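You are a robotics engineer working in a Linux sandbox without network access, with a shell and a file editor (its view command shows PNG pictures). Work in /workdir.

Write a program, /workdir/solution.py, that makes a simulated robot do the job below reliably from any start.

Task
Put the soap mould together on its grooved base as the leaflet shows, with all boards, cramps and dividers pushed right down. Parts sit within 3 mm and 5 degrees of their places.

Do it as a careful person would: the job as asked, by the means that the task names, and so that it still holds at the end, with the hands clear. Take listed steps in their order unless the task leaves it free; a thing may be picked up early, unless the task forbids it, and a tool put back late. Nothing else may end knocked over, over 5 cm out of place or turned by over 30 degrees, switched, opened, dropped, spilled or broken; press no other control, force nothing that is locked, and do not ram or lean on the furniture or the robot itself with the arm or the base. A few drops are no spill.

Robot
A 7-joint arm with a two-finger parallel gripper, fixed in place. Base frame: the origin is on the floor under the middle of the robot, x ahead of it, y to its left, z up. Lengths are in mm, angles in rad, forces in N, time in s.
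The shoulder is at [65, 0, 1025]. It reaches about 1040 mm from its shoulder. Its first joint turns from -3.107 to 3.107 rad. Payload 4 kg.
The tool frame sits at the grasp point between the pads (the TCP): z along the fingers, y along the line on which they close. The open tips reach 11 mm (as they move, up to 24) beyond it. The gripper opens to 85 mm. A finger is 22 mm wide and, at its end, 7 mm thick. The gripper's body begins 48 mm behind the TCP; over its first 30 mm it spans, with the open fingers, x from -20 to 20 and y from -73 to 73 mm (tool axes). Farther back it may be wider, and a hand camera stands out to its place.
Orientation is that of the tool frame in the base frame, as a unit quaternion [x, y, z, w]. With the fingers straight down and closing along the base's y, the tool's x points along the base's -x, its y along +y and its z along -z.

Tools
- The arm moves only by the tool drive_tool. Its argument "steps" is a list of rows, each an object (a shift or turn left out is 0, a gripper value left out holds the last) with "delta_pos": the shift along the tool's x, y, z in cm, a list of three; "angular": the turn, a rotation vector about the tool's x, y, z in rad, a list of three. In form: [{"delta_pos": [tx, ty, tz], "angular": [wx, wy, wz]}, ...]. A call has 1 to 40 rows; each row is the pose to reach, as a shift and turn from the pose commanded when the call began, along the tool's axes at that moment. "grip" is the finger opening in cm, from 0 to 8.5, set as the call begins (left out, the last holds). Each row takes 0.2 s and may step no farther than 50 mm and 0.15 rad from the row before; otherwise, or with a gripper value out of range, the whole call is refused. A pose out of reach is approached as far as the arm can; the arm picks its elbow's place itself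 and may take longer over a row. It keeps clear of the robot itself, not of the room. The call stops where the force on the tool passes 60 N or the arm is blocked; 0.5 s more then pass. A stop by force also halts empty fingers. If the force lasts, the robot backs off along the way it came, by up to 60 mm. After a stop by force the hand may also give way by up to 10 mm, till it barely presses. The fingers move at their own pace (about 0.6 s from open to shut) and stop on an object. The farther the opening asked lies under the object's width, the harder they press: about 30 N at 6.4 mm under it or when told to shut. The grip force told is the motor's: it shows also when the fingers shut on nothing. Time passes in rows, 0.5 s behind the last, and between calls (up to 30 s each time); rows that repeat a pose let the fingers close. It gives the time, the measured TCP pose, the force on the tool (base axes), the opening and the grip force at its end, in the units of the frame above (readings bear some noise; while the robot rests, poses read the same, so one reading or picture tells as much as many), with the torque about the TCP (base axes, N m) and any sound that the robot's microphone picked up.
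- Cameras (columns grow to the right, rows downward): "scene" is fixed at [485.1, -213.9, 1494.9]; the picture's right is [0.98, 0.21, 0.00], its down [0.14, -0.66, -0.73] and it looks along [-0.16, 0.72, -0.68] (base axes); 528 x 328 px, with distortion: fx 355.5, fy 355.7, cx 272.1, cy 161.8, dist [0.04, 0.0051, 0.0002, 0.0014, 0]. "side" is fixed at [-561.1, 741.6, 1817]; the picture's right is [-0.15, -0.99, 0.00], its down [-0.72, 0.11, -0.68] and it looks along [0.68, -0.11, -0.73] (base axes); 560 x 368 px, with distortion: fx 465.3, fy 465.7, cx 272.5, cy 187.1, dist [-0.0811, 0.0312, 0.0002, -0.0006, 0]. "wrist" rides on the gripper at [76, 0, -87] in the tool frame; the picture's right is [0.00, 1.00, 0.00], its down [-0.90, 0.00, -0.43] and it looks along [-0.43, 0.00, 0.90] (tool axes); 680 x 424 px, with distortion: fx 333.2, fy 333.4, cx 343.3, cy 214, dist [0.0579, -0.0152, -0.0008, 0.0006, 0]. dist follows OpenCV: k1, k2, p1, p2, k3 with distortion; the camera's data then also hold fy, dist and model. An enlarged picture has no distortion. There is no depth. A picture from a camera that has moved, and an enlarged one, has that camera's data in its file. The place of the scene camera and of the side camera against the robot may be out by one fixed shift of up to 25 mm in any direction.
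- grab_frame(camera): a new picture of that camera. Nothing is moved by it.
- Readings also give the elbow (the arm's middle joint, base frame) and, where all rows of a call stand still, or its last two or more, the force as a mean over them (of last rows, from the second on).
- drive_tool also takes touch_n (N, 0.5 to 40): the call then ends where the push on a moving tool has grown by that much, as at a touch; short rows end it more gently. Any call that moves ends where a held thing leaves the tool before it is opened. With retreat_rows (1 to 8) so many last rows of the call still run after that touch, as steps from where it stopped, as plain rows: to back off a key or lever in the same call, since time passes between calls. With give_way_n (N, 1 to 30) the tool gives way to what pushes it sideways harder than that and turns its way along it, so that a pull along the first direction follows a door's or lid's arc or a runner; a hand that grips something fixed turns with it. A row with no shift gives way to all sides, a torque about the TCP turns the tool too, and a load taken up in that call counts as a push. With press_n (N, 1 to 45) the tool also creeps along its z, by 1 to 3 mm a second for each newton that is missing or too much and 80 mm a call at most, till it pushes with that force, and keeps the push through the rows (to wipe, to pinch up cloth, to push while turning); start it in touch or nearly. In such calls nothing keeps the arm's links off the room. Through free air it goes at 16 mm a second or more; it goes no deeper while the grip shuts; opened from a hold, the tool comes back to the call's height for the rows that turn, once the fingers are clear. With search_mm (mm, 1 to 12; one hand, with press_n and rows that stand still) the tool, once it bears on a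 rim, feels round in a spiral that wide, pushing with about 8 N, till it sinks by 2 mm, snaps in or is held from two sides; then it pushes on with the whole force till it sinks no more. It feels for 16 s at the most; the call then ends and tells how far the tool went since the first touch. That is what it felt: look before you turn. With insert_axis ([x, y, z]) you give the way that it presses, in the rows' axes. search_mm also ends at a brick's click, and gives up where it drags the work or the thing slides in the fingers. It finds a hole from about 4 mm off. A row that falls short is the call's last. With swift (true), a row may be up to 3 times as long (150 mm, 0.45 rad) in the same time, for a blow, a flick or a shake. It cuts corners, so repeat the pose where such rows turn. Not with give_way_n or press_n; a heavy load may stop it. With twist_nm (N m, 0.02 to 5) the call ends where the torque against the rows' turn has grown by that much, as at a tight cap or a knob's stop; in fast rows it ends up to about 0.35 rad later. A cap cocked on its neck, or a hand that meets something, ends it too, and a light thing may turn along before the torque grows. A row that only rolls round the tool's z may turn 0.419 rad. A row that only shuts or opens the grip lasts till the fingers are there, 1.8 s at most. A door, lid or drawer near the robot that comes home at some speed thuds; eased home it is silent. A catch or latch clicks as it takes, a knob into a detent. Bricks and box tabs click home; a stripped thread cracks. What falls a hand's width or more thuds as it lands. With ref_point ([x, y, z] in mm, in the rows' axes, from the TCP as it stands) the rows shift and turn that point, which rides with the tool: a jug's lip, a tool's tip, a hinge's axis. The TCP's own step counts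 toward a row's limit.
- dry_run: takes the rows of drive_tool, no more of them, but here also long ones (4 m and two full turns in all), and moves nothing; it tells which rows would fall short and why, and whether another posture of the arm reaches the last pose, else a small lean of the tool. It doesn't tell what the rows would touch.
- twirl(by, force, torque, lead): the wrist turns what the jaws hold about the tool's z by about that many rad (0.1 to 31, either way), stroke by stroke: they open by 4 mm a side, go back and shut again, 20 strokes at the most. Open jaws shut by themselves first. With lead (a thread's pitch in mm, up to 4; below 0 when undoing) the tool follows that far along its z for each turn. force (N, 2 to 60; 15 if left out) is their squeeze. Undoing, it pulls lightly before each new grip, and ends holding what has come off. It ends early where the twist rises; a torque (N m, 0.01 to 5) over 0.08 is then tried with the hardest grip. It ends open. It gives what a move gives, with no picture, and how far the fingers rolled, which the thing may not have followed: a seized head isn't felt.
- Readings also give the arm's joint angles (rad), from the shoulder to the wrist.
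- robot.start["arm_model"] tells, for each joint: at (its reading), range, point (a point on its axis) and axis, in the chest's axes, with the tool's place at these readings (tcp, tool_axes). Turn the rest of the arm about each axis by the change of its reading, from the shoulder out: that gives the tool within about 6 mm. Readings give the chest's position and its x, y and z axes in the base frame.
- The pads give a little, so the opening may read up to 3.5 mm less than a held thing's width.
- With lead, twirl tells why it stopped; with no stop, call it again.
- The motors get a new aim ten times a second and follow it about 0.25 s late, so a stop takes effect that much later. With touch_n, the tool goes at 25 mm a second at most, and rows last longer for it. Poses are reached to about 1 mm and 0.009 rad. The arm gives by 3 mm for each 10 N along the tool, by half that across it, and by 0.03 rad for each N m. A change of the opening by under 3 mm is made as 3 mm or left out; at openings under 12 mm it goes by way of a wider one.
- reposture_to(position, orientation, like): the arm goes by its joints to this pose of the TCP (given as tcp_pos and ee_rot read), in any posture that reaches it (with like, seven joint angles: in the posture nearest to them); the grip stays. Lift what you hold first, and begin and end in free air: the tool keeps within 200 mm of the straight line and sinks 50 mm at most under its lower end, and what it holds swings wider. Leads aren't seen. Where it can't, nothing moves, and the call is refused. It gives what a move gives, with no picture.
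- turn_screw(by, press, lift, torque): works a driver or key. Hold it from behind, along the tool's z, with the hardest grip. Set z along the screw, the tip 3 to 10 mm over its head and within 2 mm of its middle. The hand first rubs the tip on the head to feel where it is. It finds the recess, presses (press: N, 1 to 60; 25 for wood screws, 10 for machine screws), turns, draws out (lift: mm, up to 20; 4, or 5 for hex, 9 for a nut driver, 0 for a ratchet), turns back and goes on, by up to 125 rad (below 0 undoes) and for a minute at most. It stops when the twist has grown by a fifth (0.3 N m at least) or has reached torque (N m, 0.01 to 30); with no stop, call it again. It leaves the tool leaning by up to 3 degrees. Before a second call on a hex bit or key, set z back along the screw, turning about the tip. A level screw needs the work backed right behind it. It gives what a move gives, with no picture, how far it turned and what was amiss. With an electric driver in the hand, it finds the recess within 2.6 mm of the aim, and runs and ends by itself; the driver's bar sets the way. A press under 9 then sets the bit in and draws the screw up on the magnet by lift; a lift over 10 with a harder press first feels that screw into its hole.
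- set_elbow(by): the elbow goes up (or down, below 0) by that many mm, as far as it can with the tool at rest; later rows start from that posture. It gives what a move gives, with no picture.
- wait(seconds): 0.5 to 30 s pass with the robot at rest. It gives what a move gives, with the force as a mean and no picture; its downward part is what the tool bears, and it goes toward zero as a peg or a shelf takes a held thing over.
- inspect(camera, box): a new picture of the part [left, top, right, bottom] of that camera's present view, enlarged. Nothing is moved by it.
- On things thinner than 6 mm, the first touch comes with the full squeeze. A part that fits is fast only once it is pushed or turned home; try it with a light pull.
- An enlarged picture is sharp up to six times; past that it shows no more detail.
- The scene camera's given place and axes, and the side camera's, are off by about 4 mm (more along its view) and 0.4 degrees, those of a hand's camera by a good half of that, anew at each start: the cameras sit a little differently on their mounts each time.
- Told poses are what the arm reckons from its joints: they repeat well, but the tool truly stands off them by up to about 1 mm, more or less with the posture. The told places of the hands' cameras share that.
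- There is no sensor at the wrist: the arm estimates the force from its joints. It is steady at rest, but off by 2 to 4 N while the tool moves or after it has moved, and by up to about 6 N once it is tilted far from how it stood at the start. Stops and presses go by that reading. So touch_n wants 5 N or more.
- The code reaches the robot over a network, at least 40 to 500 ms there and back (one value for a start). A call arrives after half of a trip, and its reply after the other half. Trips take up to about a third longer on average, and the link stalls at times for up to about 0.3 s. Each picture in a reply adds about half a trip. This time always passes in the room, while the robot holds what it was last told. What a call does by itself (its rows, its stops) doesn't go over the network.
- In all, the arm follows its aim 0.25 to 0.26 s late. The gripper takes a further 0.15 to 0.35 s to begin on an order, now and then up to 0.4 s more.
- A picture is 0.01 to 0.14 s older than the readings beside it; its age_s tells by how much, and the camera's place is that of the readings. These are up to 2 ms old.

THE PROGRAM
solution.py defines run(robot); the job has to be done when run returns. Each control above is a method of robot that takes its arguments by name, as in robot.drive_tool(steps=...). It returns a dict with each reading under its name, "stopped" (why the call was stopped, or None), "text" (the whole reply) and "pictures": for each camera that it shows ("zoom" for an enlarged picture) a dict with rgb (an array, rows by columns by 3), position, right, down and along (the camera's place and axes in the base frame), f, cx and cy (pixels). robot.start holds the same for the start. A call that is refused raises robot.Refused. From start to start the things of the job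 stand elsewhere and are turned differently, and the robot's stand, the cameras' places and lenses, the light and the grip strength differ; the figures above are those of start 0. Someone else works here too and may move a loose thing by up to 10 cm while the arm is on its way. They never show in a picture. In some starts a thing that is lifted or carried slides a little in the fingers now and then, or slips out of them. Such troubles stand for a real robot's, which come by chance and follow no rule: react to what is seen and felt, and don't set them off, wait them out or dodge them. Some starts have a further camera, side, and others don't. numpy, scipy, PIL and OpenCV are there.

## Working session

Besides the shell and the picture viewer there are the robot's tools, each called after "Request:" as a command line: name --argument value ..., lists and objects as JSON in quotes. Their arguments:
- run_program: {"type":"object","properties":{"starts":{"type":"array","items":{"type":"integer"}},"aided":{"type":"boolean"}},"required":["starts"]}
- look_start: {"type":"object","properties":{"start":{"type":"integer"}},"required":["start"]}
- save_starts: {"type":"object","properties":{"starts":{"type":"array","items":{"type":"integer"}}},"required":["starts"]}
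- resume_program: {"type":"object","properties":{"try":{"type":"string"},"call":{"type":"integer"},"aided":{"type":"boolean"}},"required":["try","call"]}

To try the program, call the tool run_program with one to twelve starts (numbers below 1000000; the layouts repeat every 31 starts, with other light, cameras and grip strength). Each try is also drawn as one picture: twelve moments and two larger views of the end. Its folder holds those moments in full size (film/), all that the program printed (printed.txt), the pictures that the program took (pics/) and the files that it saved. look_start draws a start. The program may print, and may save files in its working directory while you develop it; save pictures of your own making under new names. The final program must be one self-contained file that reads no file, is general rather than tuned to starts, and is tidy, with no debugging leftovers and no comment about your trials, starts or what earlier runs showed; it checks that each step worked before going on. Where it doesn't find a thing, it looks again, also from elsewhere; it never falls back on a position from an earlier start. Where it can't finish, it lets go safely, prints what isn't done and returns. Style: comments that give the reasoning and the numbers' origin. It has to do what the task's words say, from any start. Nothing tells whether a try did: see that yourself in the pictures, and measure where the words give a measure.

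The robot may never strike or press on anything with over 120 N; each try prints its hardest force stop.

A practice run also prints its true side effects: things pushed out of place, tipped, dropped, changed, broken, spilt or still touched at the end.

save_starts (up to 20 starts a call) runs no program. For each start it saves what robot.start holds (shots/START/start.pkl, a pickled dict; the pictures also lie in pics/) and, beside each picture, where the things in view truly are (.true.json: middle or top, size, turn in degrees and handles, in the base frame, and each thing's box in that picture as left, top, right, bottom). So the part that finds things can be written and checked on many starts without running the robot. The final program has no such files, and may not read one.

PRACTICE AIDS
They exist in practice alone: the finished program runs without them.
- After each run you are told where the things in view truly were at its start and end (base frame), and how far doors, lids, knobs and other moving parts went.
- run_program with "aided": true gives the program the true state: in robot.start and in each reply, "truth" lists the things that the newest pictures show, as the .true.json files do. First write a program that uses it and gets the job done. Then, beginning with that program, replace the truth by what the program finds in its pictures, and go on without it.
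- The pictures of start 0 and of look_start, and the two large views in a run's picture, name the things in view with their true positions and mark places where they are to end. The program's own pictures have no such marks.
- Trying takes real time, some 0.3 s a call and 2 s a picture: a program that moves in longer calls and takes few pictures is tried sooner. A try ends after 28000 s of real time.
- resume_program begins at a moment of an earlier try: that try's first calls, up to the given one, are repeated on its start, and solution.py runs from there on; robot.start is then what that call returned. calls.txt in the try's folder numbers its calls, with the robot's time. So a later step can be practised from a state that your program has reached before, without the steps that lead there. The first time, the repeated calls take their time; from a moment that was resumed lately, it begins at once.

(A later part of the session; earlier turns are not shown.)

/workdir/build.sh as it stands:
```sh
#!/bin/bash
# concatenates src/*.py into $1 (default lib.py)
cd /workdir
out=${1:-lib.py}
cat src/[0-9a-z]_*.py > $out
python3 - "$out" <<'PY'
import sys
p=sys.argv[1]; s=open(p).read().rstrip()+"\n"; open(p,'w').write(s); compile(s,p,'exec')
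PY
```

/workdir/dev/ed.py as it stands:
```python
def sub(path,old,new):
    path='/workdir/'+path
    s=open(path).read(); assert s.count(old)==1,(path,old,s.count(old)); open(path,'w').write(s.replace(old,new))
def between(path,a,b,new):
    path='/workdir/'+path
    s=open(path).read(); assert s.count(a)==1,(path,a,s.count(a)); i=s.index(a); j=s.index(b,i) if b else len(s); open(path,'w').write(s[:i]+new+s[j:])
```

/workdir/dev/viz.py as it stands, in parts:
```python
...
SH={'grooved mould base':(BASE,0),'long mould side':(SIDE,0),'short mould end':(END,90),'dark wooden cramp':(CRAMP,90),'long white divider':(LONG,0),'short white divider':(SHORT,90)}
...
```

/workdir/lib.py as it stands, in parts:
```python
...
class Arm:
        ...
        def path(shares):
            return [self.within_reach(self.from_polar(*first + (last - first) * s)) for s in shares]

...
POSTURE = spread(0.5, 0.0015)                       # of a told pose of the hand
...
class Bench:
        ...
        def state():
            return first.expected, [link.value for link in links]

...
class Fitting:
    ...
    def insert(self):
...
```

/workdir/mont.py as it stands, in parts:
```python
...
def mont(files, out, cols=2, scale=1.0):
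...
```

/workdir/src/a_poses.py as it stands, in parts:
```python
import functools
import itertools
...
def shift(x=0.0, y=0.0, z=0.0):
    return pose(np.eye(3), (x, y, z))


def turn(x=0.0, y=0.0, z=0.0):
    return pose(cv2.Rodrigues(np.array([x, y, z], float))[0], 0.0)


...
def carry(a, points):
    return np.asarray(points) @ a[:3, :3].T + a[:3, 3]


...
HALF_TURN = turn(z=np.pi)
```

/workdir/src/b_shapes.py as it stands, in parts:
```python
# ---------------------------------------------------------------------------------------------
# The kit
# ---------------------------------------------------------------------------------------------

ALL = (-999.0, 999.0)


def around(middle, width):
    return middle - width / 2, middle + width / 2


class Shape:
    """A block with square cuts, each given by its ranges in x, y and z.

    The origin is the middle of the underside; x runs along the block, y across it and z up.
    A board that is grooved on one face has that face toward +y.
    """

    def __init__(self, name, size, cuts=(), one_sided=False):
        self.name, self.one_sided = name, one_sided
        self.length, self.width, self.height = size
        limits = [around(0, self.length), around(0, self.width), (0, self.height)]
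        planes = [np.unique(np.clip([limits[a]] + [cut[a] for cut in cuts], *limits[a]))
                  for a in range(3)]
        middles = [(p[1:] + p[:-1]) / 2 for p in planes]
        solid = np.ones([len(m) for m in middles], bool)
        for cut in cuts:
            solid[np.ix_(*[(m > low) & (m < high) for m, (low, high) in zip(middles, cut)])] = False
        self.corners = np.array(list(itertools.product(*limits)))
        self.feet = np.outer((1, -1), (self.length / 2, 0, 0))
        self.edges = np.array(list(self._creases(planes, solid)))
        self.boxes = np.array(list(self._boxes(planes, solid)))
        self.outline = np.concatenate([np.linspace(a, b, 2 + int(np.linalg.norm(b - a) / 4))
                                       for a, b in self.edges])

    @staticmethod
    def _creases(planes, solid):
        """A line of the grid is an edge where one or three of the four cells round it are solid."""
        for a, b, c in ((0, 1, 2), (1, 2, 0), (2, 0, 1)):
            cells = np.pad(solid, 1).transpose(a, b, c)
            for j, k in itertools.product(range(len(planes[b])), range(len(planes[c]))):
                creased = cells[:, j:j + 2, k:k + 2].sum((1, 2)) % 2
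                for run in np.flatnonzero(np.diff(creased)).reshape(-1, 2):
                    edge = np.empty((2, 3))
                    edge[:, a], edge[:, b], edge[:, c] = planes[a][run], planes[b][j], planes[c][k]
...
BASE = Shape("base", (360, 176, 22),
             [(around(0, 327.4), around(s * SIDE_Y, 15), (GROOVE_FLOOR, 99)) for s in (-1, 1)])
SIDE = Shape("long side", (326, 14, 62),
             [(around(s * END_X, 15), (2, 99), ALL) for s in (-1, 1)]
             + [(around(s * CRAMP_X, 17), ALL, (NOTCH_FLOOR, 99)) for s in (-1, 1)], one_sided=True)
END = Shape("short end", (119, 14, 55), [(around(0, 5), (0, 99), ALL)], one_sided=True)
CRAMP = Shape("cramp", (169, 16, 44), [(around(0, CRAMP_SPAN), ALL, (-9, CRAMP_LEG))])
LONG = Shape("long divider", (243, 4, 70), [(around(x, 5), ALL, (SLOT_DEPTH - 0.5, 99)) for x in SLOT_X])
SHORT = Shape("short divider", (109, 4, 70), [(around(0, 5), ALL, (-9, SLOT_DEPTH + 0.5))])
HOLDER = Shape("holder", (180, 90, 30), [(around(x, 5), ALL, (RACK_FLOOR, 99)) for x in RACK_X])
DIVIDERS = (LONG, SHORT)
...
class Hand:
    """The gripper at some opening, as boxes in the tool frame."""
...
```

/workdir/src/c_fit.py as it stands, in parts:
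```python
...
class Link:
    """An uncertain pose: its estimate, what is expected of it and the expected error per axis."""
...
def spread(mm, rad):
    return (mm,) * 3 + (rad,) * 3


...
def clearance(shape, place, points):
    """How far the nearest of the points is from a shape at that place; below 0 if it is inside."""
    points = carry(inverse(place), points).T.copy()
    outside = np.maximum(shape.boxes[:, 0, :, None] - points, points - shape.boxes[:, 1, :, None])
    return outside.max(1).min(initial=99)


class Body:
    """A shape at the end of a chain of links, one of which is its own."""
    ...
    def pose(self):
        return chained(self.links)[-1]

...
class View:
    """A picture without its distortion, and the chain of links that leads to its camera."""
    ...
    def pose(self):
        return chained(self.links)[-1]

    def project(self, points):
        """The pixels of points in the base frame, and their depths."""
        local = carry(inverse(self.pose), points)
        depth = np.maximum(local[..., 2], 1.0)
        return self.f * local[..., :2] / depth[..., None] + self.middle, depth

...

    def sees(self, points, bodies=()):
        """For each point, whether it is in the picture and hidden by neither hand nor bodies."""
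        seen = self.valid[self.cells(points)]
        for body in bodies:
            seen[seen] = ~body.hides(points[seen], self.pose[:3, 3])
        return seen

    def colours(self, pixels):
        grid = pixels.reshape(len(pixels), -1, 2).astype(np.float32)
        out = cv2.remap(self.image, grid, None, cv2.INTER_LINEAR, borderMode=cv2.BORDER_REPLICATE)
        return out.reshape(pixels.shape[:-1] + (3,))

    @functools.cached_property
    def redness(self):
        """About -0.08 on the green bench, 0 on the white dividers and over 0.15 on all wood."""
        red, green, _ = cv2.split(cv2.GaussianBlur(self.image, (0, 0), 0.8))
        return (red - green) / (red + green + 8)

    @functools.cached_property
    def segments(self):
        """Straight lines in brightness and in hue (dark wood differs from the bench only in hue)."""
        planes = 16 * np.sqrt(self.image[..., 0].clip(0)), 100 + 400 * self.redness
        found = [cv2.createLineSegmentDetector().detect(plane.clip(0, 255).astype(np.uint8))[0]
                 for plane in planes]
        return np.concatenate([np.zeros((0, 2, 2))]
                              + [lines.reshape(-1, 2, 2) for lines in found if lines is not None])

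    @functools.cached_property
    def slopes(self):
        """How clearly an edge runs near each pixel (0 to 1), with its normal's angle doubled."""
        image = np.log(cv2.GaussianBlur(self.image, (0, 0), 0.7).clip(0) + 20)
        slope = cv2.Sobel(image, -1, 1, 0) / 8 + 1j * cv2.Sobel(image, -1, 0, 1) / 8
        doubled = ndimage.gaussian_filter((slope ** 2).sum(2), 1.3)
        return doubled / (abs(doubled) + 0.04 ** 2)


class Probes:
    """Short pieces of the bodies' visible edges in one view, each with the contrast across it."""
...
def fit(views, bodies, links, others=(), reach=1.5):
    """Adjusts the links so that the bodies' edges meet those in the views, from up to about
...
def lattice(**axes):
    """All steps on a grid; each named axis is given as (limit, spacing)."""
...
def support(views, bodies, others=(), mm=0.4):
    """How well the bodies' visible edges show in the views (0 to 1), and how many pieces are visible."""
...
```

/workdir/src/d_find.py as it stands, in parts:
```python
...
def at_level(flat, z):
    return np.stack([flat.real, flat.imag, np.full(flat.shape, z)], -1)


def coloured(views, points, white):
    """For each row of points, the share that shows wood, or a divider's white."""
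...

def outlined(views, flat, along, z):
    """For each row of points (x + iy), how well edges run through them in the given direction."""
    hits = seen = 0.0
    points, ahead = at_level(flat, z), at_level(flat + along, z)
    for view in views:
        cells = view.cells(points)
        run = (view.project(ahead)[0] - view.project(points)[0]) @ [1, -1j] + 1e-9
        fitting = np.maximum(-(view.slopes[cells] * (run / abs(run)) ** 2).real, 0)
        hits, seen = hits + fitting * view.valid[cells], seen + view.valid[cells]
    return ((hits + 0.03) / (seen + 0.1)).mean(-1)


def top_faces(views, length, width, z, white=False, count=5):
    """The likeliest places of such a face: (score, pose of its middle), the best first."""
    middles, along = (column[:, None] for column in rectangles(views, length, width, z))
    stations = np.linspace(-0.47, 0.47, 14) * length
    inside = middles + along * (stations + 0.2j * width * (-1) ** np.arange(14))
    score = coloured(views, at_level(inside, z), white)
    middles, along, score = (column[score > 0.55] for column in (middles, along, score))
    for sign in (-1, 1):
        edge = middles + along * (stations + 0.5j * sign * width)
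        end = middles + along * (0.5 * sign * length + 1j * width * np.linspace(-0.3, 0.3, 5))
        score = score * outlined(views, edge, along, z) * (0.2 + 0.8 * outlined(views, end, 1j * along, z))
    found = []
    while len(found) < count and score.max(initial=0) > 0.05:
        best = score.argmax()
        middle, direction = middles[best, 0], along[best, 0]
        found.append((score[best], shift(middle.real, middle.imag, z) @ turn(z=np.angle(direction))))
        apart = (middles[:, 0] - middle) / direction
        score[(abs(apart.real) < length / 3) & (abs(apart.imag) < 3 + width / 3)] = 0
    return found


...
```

View /workdir/tmp/a.png

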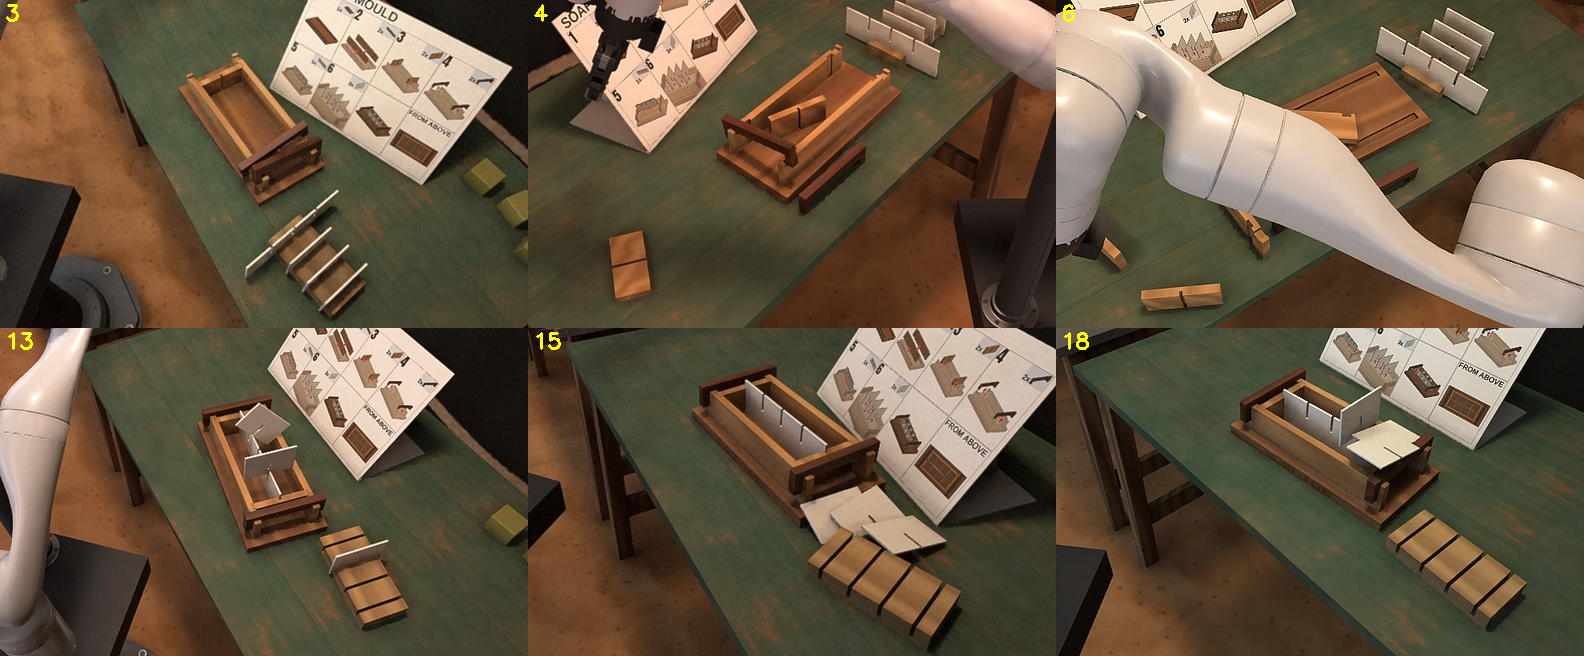

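```bash
cd /workdir && python3 - <<'E'
import sys; sys.path.insert(0,'dev')
from ed import *
p='src/d_find.py'
between(p,'def outlined(','def top_faces','''def outlined(views, points, along, facing=lambda eye: True):
    """For each row of points, how well edges run through them in the directions `along`."""
    hits = seen = 0.0
    for view in views:
        cells, eye = view.cells(points), view.pose[:3, 3]
        sight = np.cross(points - eye, along) @ view.pose[:3, :2] @ [1, -1j] + 1e-9     # an edge's normal
        counts = view.valid[cells] & facing(eye)
        hits = hits + np.maximum((view.slopes[cells] * sight / sight.conj()).real, 0) * counts
        seen = seen + counts
    return ((hits + 0.03) / (seen + 0.1)).mean(-1)


''')
sub(p,'''        score = score * outlined(views, edge, along, z) * (0.2 + 0.8 * outlined(views, end, 1j * along, z))''','''        score = score * outlined(views, at_level(edge, z), at_level(along, 0))
        score = score * (0.2 + 0.8 * outlined(views, at_level(end, z), at_level(1j * along, 0)))''')
s=open(p).read()
s+='''# ---------------------------------------------------------------------------------------------
# Finding a fallen part: one of its edges is placed by two views, and the part is turned about it
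# ---------------------------------------------------------------------------------------------

def new_lines(view, white):
    """The view's straight lines that aren't masked and have a part's colour on a side."""
    lines = view.segments[np.linalg.norm(np.diff(view.segments, axis=1)[:, 0], axis=1) > 18]
    run = np.diff(lines, axis=1)
    aside = 1.5 * run[..., ::-1] * (1, -1) / np.linalg.norm(run, axis=2, keepdims=True)
    pixels = lines[:, :1] + run * np.linspace(0.1, 0.9, 6)[:, None]
    shares = [coloured([view], view.pose[:3, 3] + 400 * view.rays(pixels + way), white) for way in (aside, -aside)]
    return lines[np.maximum(*shares) > 0.6]


def lines_in_space(views, level, white, count=70):
    """The likeliest straight edges near the bench, each as its two ends."""
    rays, found = [view.rays(new_lines(view, white)) for view in views], [np.zeros((0, 2, 3))]
    for (view, own), (other, theirs) in itertools.permutations(zip(views, rays), 2):
        eye, normals = view.pose[:3, 3], np.cross(theirs[:, 0], theirs[:, 1])
        depths = normals @ (other.pose[:3, 3] - eye) / (own @ normals.T + 1e-9)
        ends = eye + own[:, None] * depths.transpose(0, 2, 1)[..., None]
        # The edge's middle has to lie between the ends of the other view's line, too.
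        middles = ends.mean(2) - other.pose[:3, 3]
        between = (np.cross(middles, theirs[:, 0]) * np.cross(middles, theirs[:, 1])).sum(2) < 0
        found.append(ends[between & (abs(ends[..., 2] - level - 165) < 170).all(2)])
    ends = np.concatenate(found)
    ends = ends[np.linalg.norm(ends[:, 1] - ends[:, 0], axis=1) > 28]
    run = np.diff(ends, axis=1)
    score = outlined(views, ends[:, :1] + run * np.linspace(0.05, 0.95, 8)[:, None], run)
    score *= np.linalg.norm(run[:, 0], axis=1) ** 0.2
    best = []
    while len(best) < count and score.max(initial=0) > 0:
        best.append(ends[score.argmax()])
        first, last = best[-1]
        off = np.linalg.norm(np.cross(ends - first, last - first), axis=2) / np.linalg.norm(last - first)
        score[off.max(1) < 3] = 0
    return best


def likeness(views, shape, places):
    """How much the views look like the shape in each of the places."""
    def placed(points):
        return np.einsum("nij,mj->nmi", places[:, :3, :3], points)

    points, along, outward, inside = shape.landmarks
    views = [view for view in views if view.frames(places[:, :3, 3]).mean() > 0.3]

    def facing(eye):
        local = np.einsum("nij,ni->nj", places[:, :3, :3], eye - places[:, :3, 3])
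        return ((local[:, None] - points) * outward).max(2) > 0

    if not views:
        return np.zeros(len(places))
    return (outlined(views, placed(points) + places[:, None, :3, 3], placed(along), facing)
            * coloured(views, placed(inside) + places[:, None, :3, 3], shape in DIVIDERS))


def fallen_places(views, shape, level, count=8):
    """The likeliest poses of a part that may lie in any way, the best first."""
    corner = shift(0, -shape.width / 2, -shape.height)
    crosswise = turn(y=np.pi / 2) @ shift(shape.length / 2, -shape.width / 2, -shape.height / 2)
    rolls = np.array([way @ turn(x=angle) for way in (np.eye(4), HALF_TURN) for angle in np.arange(0, 6.28, 0.05)])
    rated = []
    for first, last in lines_in_space(views, level, shape in DIVIDERS):
        size = np.linalg.norm(last - first)
        line = pose(Rotation.align_vectors(last - first, (1, 0, 0))[0].as_matrix(), (first + last) / 2)
        for edge, length in ((corner, shape.length), (crosswise, shape.height)):
            turned = line @ rolls
            turned = turned[((turned @ edge)[:, 2] @ np.c_[shape.corners, np.ones(8)].T).min(1) > level - 6]
            if not 0.2 * length < size < length + 15 or not len(turned):
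                continue
            slides = np.array([shift(x) for x in lattice(x=(abs(length - size) / 2 + 3, 2.5))[:, 0]])
            for best in turned[np.argsort(-likeness(views, shape, turned @ edge))[:3]]:
                scores = likeness(views, shape, best @ slides @ edge)
                rated.append((scores.max(), best @ slides[scores.argmax()] @ edge))
    found = []
    for _, place in sorted(rated, key=lambda entry: -entry[0]):
        middle = carry(place, shape.middle)
        if all(np.linalg.norm(middle - carry(other, shape.middle)) > 4 for other in found):
            found.append(place)
    return found[:count]


'''
open(p,'w').write(s)
p='src/b_shapes.py'
sub(p,'''    @staticmethod
    def _creases''','''    @functools.cached_property
    def landmarks(self):
        """A few points on the longer edges, with the edges' directions and the outer faces that
        they lie in, and a few points inside the shape."""
        points, along = [], []
        for first, last in self.edges[np.ptp(self.edges, axis=1).max(1) > 30]:
            count = int(np.ceil(np.sqrt(np.linalg.norm(last - first) / 6)))
            points += list(np.linspace(first, last, 2 * count + 1)[1::2])
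            along += [last - first] * count
        points = np.array(points)
        outward = np.isclose(points, self.corners[-1]) * 1.0 - np.isclose(points, self.corners[0])
        inside = self.middle + lattice(x=(0.42, 0.21), z=(0.3, 0.3))[:, :3] * (self.length, 0, self.height)
        return points, np.array(along), outward, inside[[clearance(self, np.eye(4), [p]) < 0 for p in inside]]

    @staticmethod
    def _creases''')
sub(p,'''        self.feet = ''','''        self.middle = self.corners.mean(0)
        self.feet = ''')
p='src/c_fit.py'
sub(p,'''    def sees(self, points, bodies=()):''','''    def frames(self, points):
        return (abs(self.project(points)[0] / self.size - 0.5) < 0.5).all(-1)

    def without(self, bodies):
        """The same view with the edges of these bodies masked."""
        known, mask = Probes(self, bodies, (), 1), self.valid.astype(np.uint8)
        pieces = known.pixels[:, None] + known.span[:, None] * [[-0.7], [0.7]]
        cv2.polylines(mask, np.rint(pieces).astype(np.int32), False, 0, 3)
        masked = copy.copy(self)
        masked.valid = mask > 0
        return masked

    def sees(self, points, bodies=()):''')
sub('src/a_poses.py','import functools','import copy\nimport functools')
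E
./build.sh; cat > dev/t7.py <<'E'
# offline test of the fallen-part finder
from viz import *
import time,os
S={s.name:s for s in (BASE,SIDE,END,CRAMP,LONG,SHORT,HOLDER)}
ims=[]
for d in sys.argv[1:]:
    st=pickle.load(open('runs/%s/state.pkl'%d,'rb')); start,REC,_=pickle.load(open('runs/%s/rec.pkl'%d,'rb'))
    truth={}
    for name,kw,r in REC[-30:]:
        for t in r.get('truth') or []:
            if t['name'] in SH: truth[tuple(np.round(np.array(t['centre'])/4))]=(SH[t['name']][0],np.array(t['centre']))
    views=[View(P,[Link(hand,POSTURE),Link(st['mount'])],[Body(Hand(85),[Link(hand)])]) for P,_,hand in st['views']]
    for v in views: v.slopes,v.segments
    known=[Body(S[a],[Link(p)]) for a,p in st['bodies']]; level=st['top'][2,3]
    print(d,st['missing'],len(views),[(b.shape.name,int(e)) for b in known[1:] if b.shape is not HOLDER and (e:=min(np.linalg.norm(c-carry(b.pose,b.shape.middle)) for s,c in truth.values() if s is b.shape))>2.5])
    for name in st['missing']:
        shape=S[name]; t=time.time()
        masked=[v.without(known) for v in views]
        places=fallen_places(masked,shape,level); t1=time.time()-t
        out=[]
        for p in places:
            b=Body(shape,[Link(p,spread(4,0.05))]); fit(views,[b],[b.link],known,3); s,n=support(masked,[b],known)
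            e=min(np.linalg.norm(c-carry(b.pose,shape.middle)) for s_,c in truth.values() if s_ is shape)
            out.append(((s-0.4)*n,s,n,e,b))
        print('  ',name,'%.1f %.1f s'%(t1,time.time()-t),' '.join('%.2f/%.0f:%.0f'%o[1:4] for o in out))
        best=max(out,key=lambda o:o[0]); known.append(best[4]); print('     best %.2f err %.1f'%(best[1],best[3]))
E
python3 dev/t7.py 026_start{3,4,6,10,13,15,18}
```

```text
026_start3 ['short end', 'cramp', 'cramp'] 15 []
   short end 0.7 1.1 s 0.33/44:263 0.23/44:270 0.20/30:284 0.27/49:265 0.31/43:266 0.22/44:270 0.24/118:79 0.24/127:63
     best 0.33 err 263.4
   cramp 0.8 1.3 s 0.70/95:1 0.70/95:1 0.66/106:1 0.61/92:1 0.44/34:303 0.48/104:4 0.30/104:8 0.44/91:3
     best 0.70 err 0.9
   cramp 0.7 1.2 s 0.73/93:1 0.44/34:303 0.73/93:1 0.73/92:1 0.44/29:303 0.39/76:12 0.42/33:311 0.44/42:249
     best 0.73 err 1.0
026_start4 ['short end', 'short end', 'cramp'] 15 []
   short end 0.6 1.1 s 0.34/150:44 0.42/124:30 0.17/130:53 0.26/142:55 0.30/67:364 0.29/63:377 0.26/141:55 0.24/161:53
     best 0.42 err 29.9
   short end 0.5 1.0 s 0.17/130:53 0.26/142:55 0.30/67:364 0.29/63:377 0.26/141:55 0.24/161:53 0.24/157:56 0.19/119:52
     best 0.29 err 377.2
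   cramp 0.7 1.2 s 0.83/104:1 0.28/51:83 0.26/57:84 0.26/60:514 0.31/61:535 0.32/69:511 0.12/16:107 0.29/60:518
     best 0.83 err 0.6
026_start6 ['long side'] 15 []
   long side 1.5 2.2 s 0.80/159:1 0.80/159:1 0.80/159:1 0.80/159:1 0.35/143:5 0.66/164:1 0.66/163:1 0.29/171:11
     best 0.80 err 1.2
026_start10 [] 8 [('long side', 4)]
026_start13 ['short divider', 'short divider'] 15 []
   short divider 1.0 1.5 s 0.86/85:0 0.81/59:1 0.46/91:243 0.31/65:278 0.45/93:242 0.39/65:184 0.29/85:187 0.81/59:1
     best 0.86 err 0.2
   short divider 0.9 1.4 s 0.81/59:1 0.46/91:243 0.31/65:278 0.45/93:242 0.39/65:184 0.29/85:187 0.81/59:1 0.81/59:1
     best 0.81 err 0.6
026_start15 ['short divider', 'short divider', 'short divider'] 15 []
   short divider 0.6 1.0 s 0.82/94:0 0.47/26:179 0.39/82:205 0.49/54:164 0.36/27:179 0.50/54:167 0.34/80:331 0.38/69:211
     best 0.82 err 0.2
   short divider 0.6 1.0 s 0.47/26:179 0.39/82:205 0.49/54:164 0.36/27:179 0.50/54:167 0.29/49:319 0.34/80:331 0.38/69:211
     best 0.50 err 167.0
   short divider 0.6 1.1 s 0.77/48:1 0.28/40:417 0.39/82:205 0.29/49:319 0.34/80:331 0.38/69:211 0.34/92:331 0.24/65:114
     best 0.77 err 0.9
026_start18 ['long side', 'short end', 'cramp', 'short divider', 'short divider'] 15 [('short divider', 191)]
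   long side 2.7 3.1 s 0.18/102:663 0.21/121:604 0.24/139:607 0.31/76:477 0.33/73:495 0.21/44:489 0.16/123:660 0.16/120:611
     best 0.33 err 495.4
   short end 1.1 1.6 s 0.25/107:93 0.43/54:83 0.20/99:96 0.45/51:86 0.28/119:88 0.28/123:76 0.28/132:223 0.32/130:232
     best 0.45 err 85.5
   cramp 1.1 1.6 s 0.16/22:132 0.12/28:145 0.17/114:581 0.28/138:190 0.31/144:179 0.28/157:175 0.23/135:168 0.32/141:184
     best 0.16 err 132.1
   short divider 1.6 2.1 s 0.67/81:1 0.42/50:253 0.36/45:251 0.34/45:260 0.67/81:1 0.81/62:0 0.43/49:250 0.40/50:256
     best 0.81 err 0.4
   short divider 1.6 2.1 s 0.42/50:253 0.74/74:1 0.43/49:262 0.36/45:251 0.48/49:260 0.34/45:260 0.74/74:1 0.43/49:250
     best 0.74 err 1.1/workdir/lib.py:550: RuntimeWarning: Mean of empty slice.
  return ((hits + 0.04) / (seen + 0.1)).mean(-1)
numpy/_core/_methods.py:136: RuntimeWarning: invalid value encountered in divide
  ret = um.true_divide(
```

```bash
cd /workdir && python3 - <<'E'
import sys; sys.path.insert(0,'dev')
from ed import *
sub('src/b_shapes.py','[p]) < 0 for p','[p]) <= 0 for p')
E
./build.sh; python3 dev/t7.py 026_start4; cat > dev/t8.py <<'E'
# free-room map
from viz import *
ims=[]
for d in sys.argv[1:]:
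    st=pickle.load(open('runs/%s/state.pkl'%d,'rb'))
    views=[View(P,[Link(hand,POSTURE),Link(st['mount'])],[Body(Hand(85),[Link(hand)])]) for P,_,hand in st['views']][:8]
    level=st['top'][2,3]; base=st['bodies'][0][1]
    g=np.stack(np.meshgrid(np.arange(-650,650,5.),np.arange(-400,400,5.),[0.]),-1)[:,:,0]; 
    P=carry(shift(*base[:3,3])@turn(z=np.arctan2(base[1,3],base[0,3])-np.pi/2),g)
    col=np.array([np.where(v.valid[v.cells(P)][...,None],cv2.blur(v.image,(3,3))[v.cells(P)],np.nan) for v in views])
    red=np.nanmax(np.nan_to_num((col[...,0]-col[...,1])/(col[...,0]+col[...,1]+8),nan=-1),0)
    m=np.nan_to_num(np.nanmean(col,0))
    ims.append(m[::-1,:,::-1].clip(0,255).astype(np.uint8)); ims.append(cv2.applyColorMap(np.clip((red[::-1]+0.25)*500,0,255).astype(np.uint8),cv2.COLORMAP_JET))
    print(d,np.percentile(red[(red>-1)&(red<0.05)],[10,50,80,90]).round(3))
mont(ims,'tmp/a.png',4)
E
python3 dev/t8.py 026_start{3,4,6,13,15,18} 2>/dev/null
```

```text
026_start4 ['short end', 'short end', 'cramp'] 15 []
   short end 0.7 1.2 s 0.81/142:1 0.81/142:1 0.81/142:1 0.74/143:1 0.77/110:1 0.74/143:1 0.45/44:319 0.46/44:314
     best 0.81 err 0.6
   short end 0.6 1.1 s 0.74/143:1 0.74/143:1 0.41/50:245 0.45/44:319 0.46/44:314 0.36/45:281 0.28/67:250 0.48/40:282
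     best 0.74 err 1.1
   cramp 0.6 1.1 s 0.83/103:1 0.26/72:84 0.25/73:547 0.26/60:514 0.31/61:535 0.38/9:113 0.35/21:76 0.32/69:511
     best 0.83 err 0.6
026_start3 [-0.05  -0.013  0.019  0.036]
026_start4 [-0.026  0.003  0.024  0.035]
026_start6 [-0.045 -0.009  0.019  0.037]
026_start13 [-0.027  0.002  0.022  0.034]
026_start15 [-0.042 -0.008  0.024  0.037]
026_start18 [-0.044 -0.015  0.008  0.026]
```

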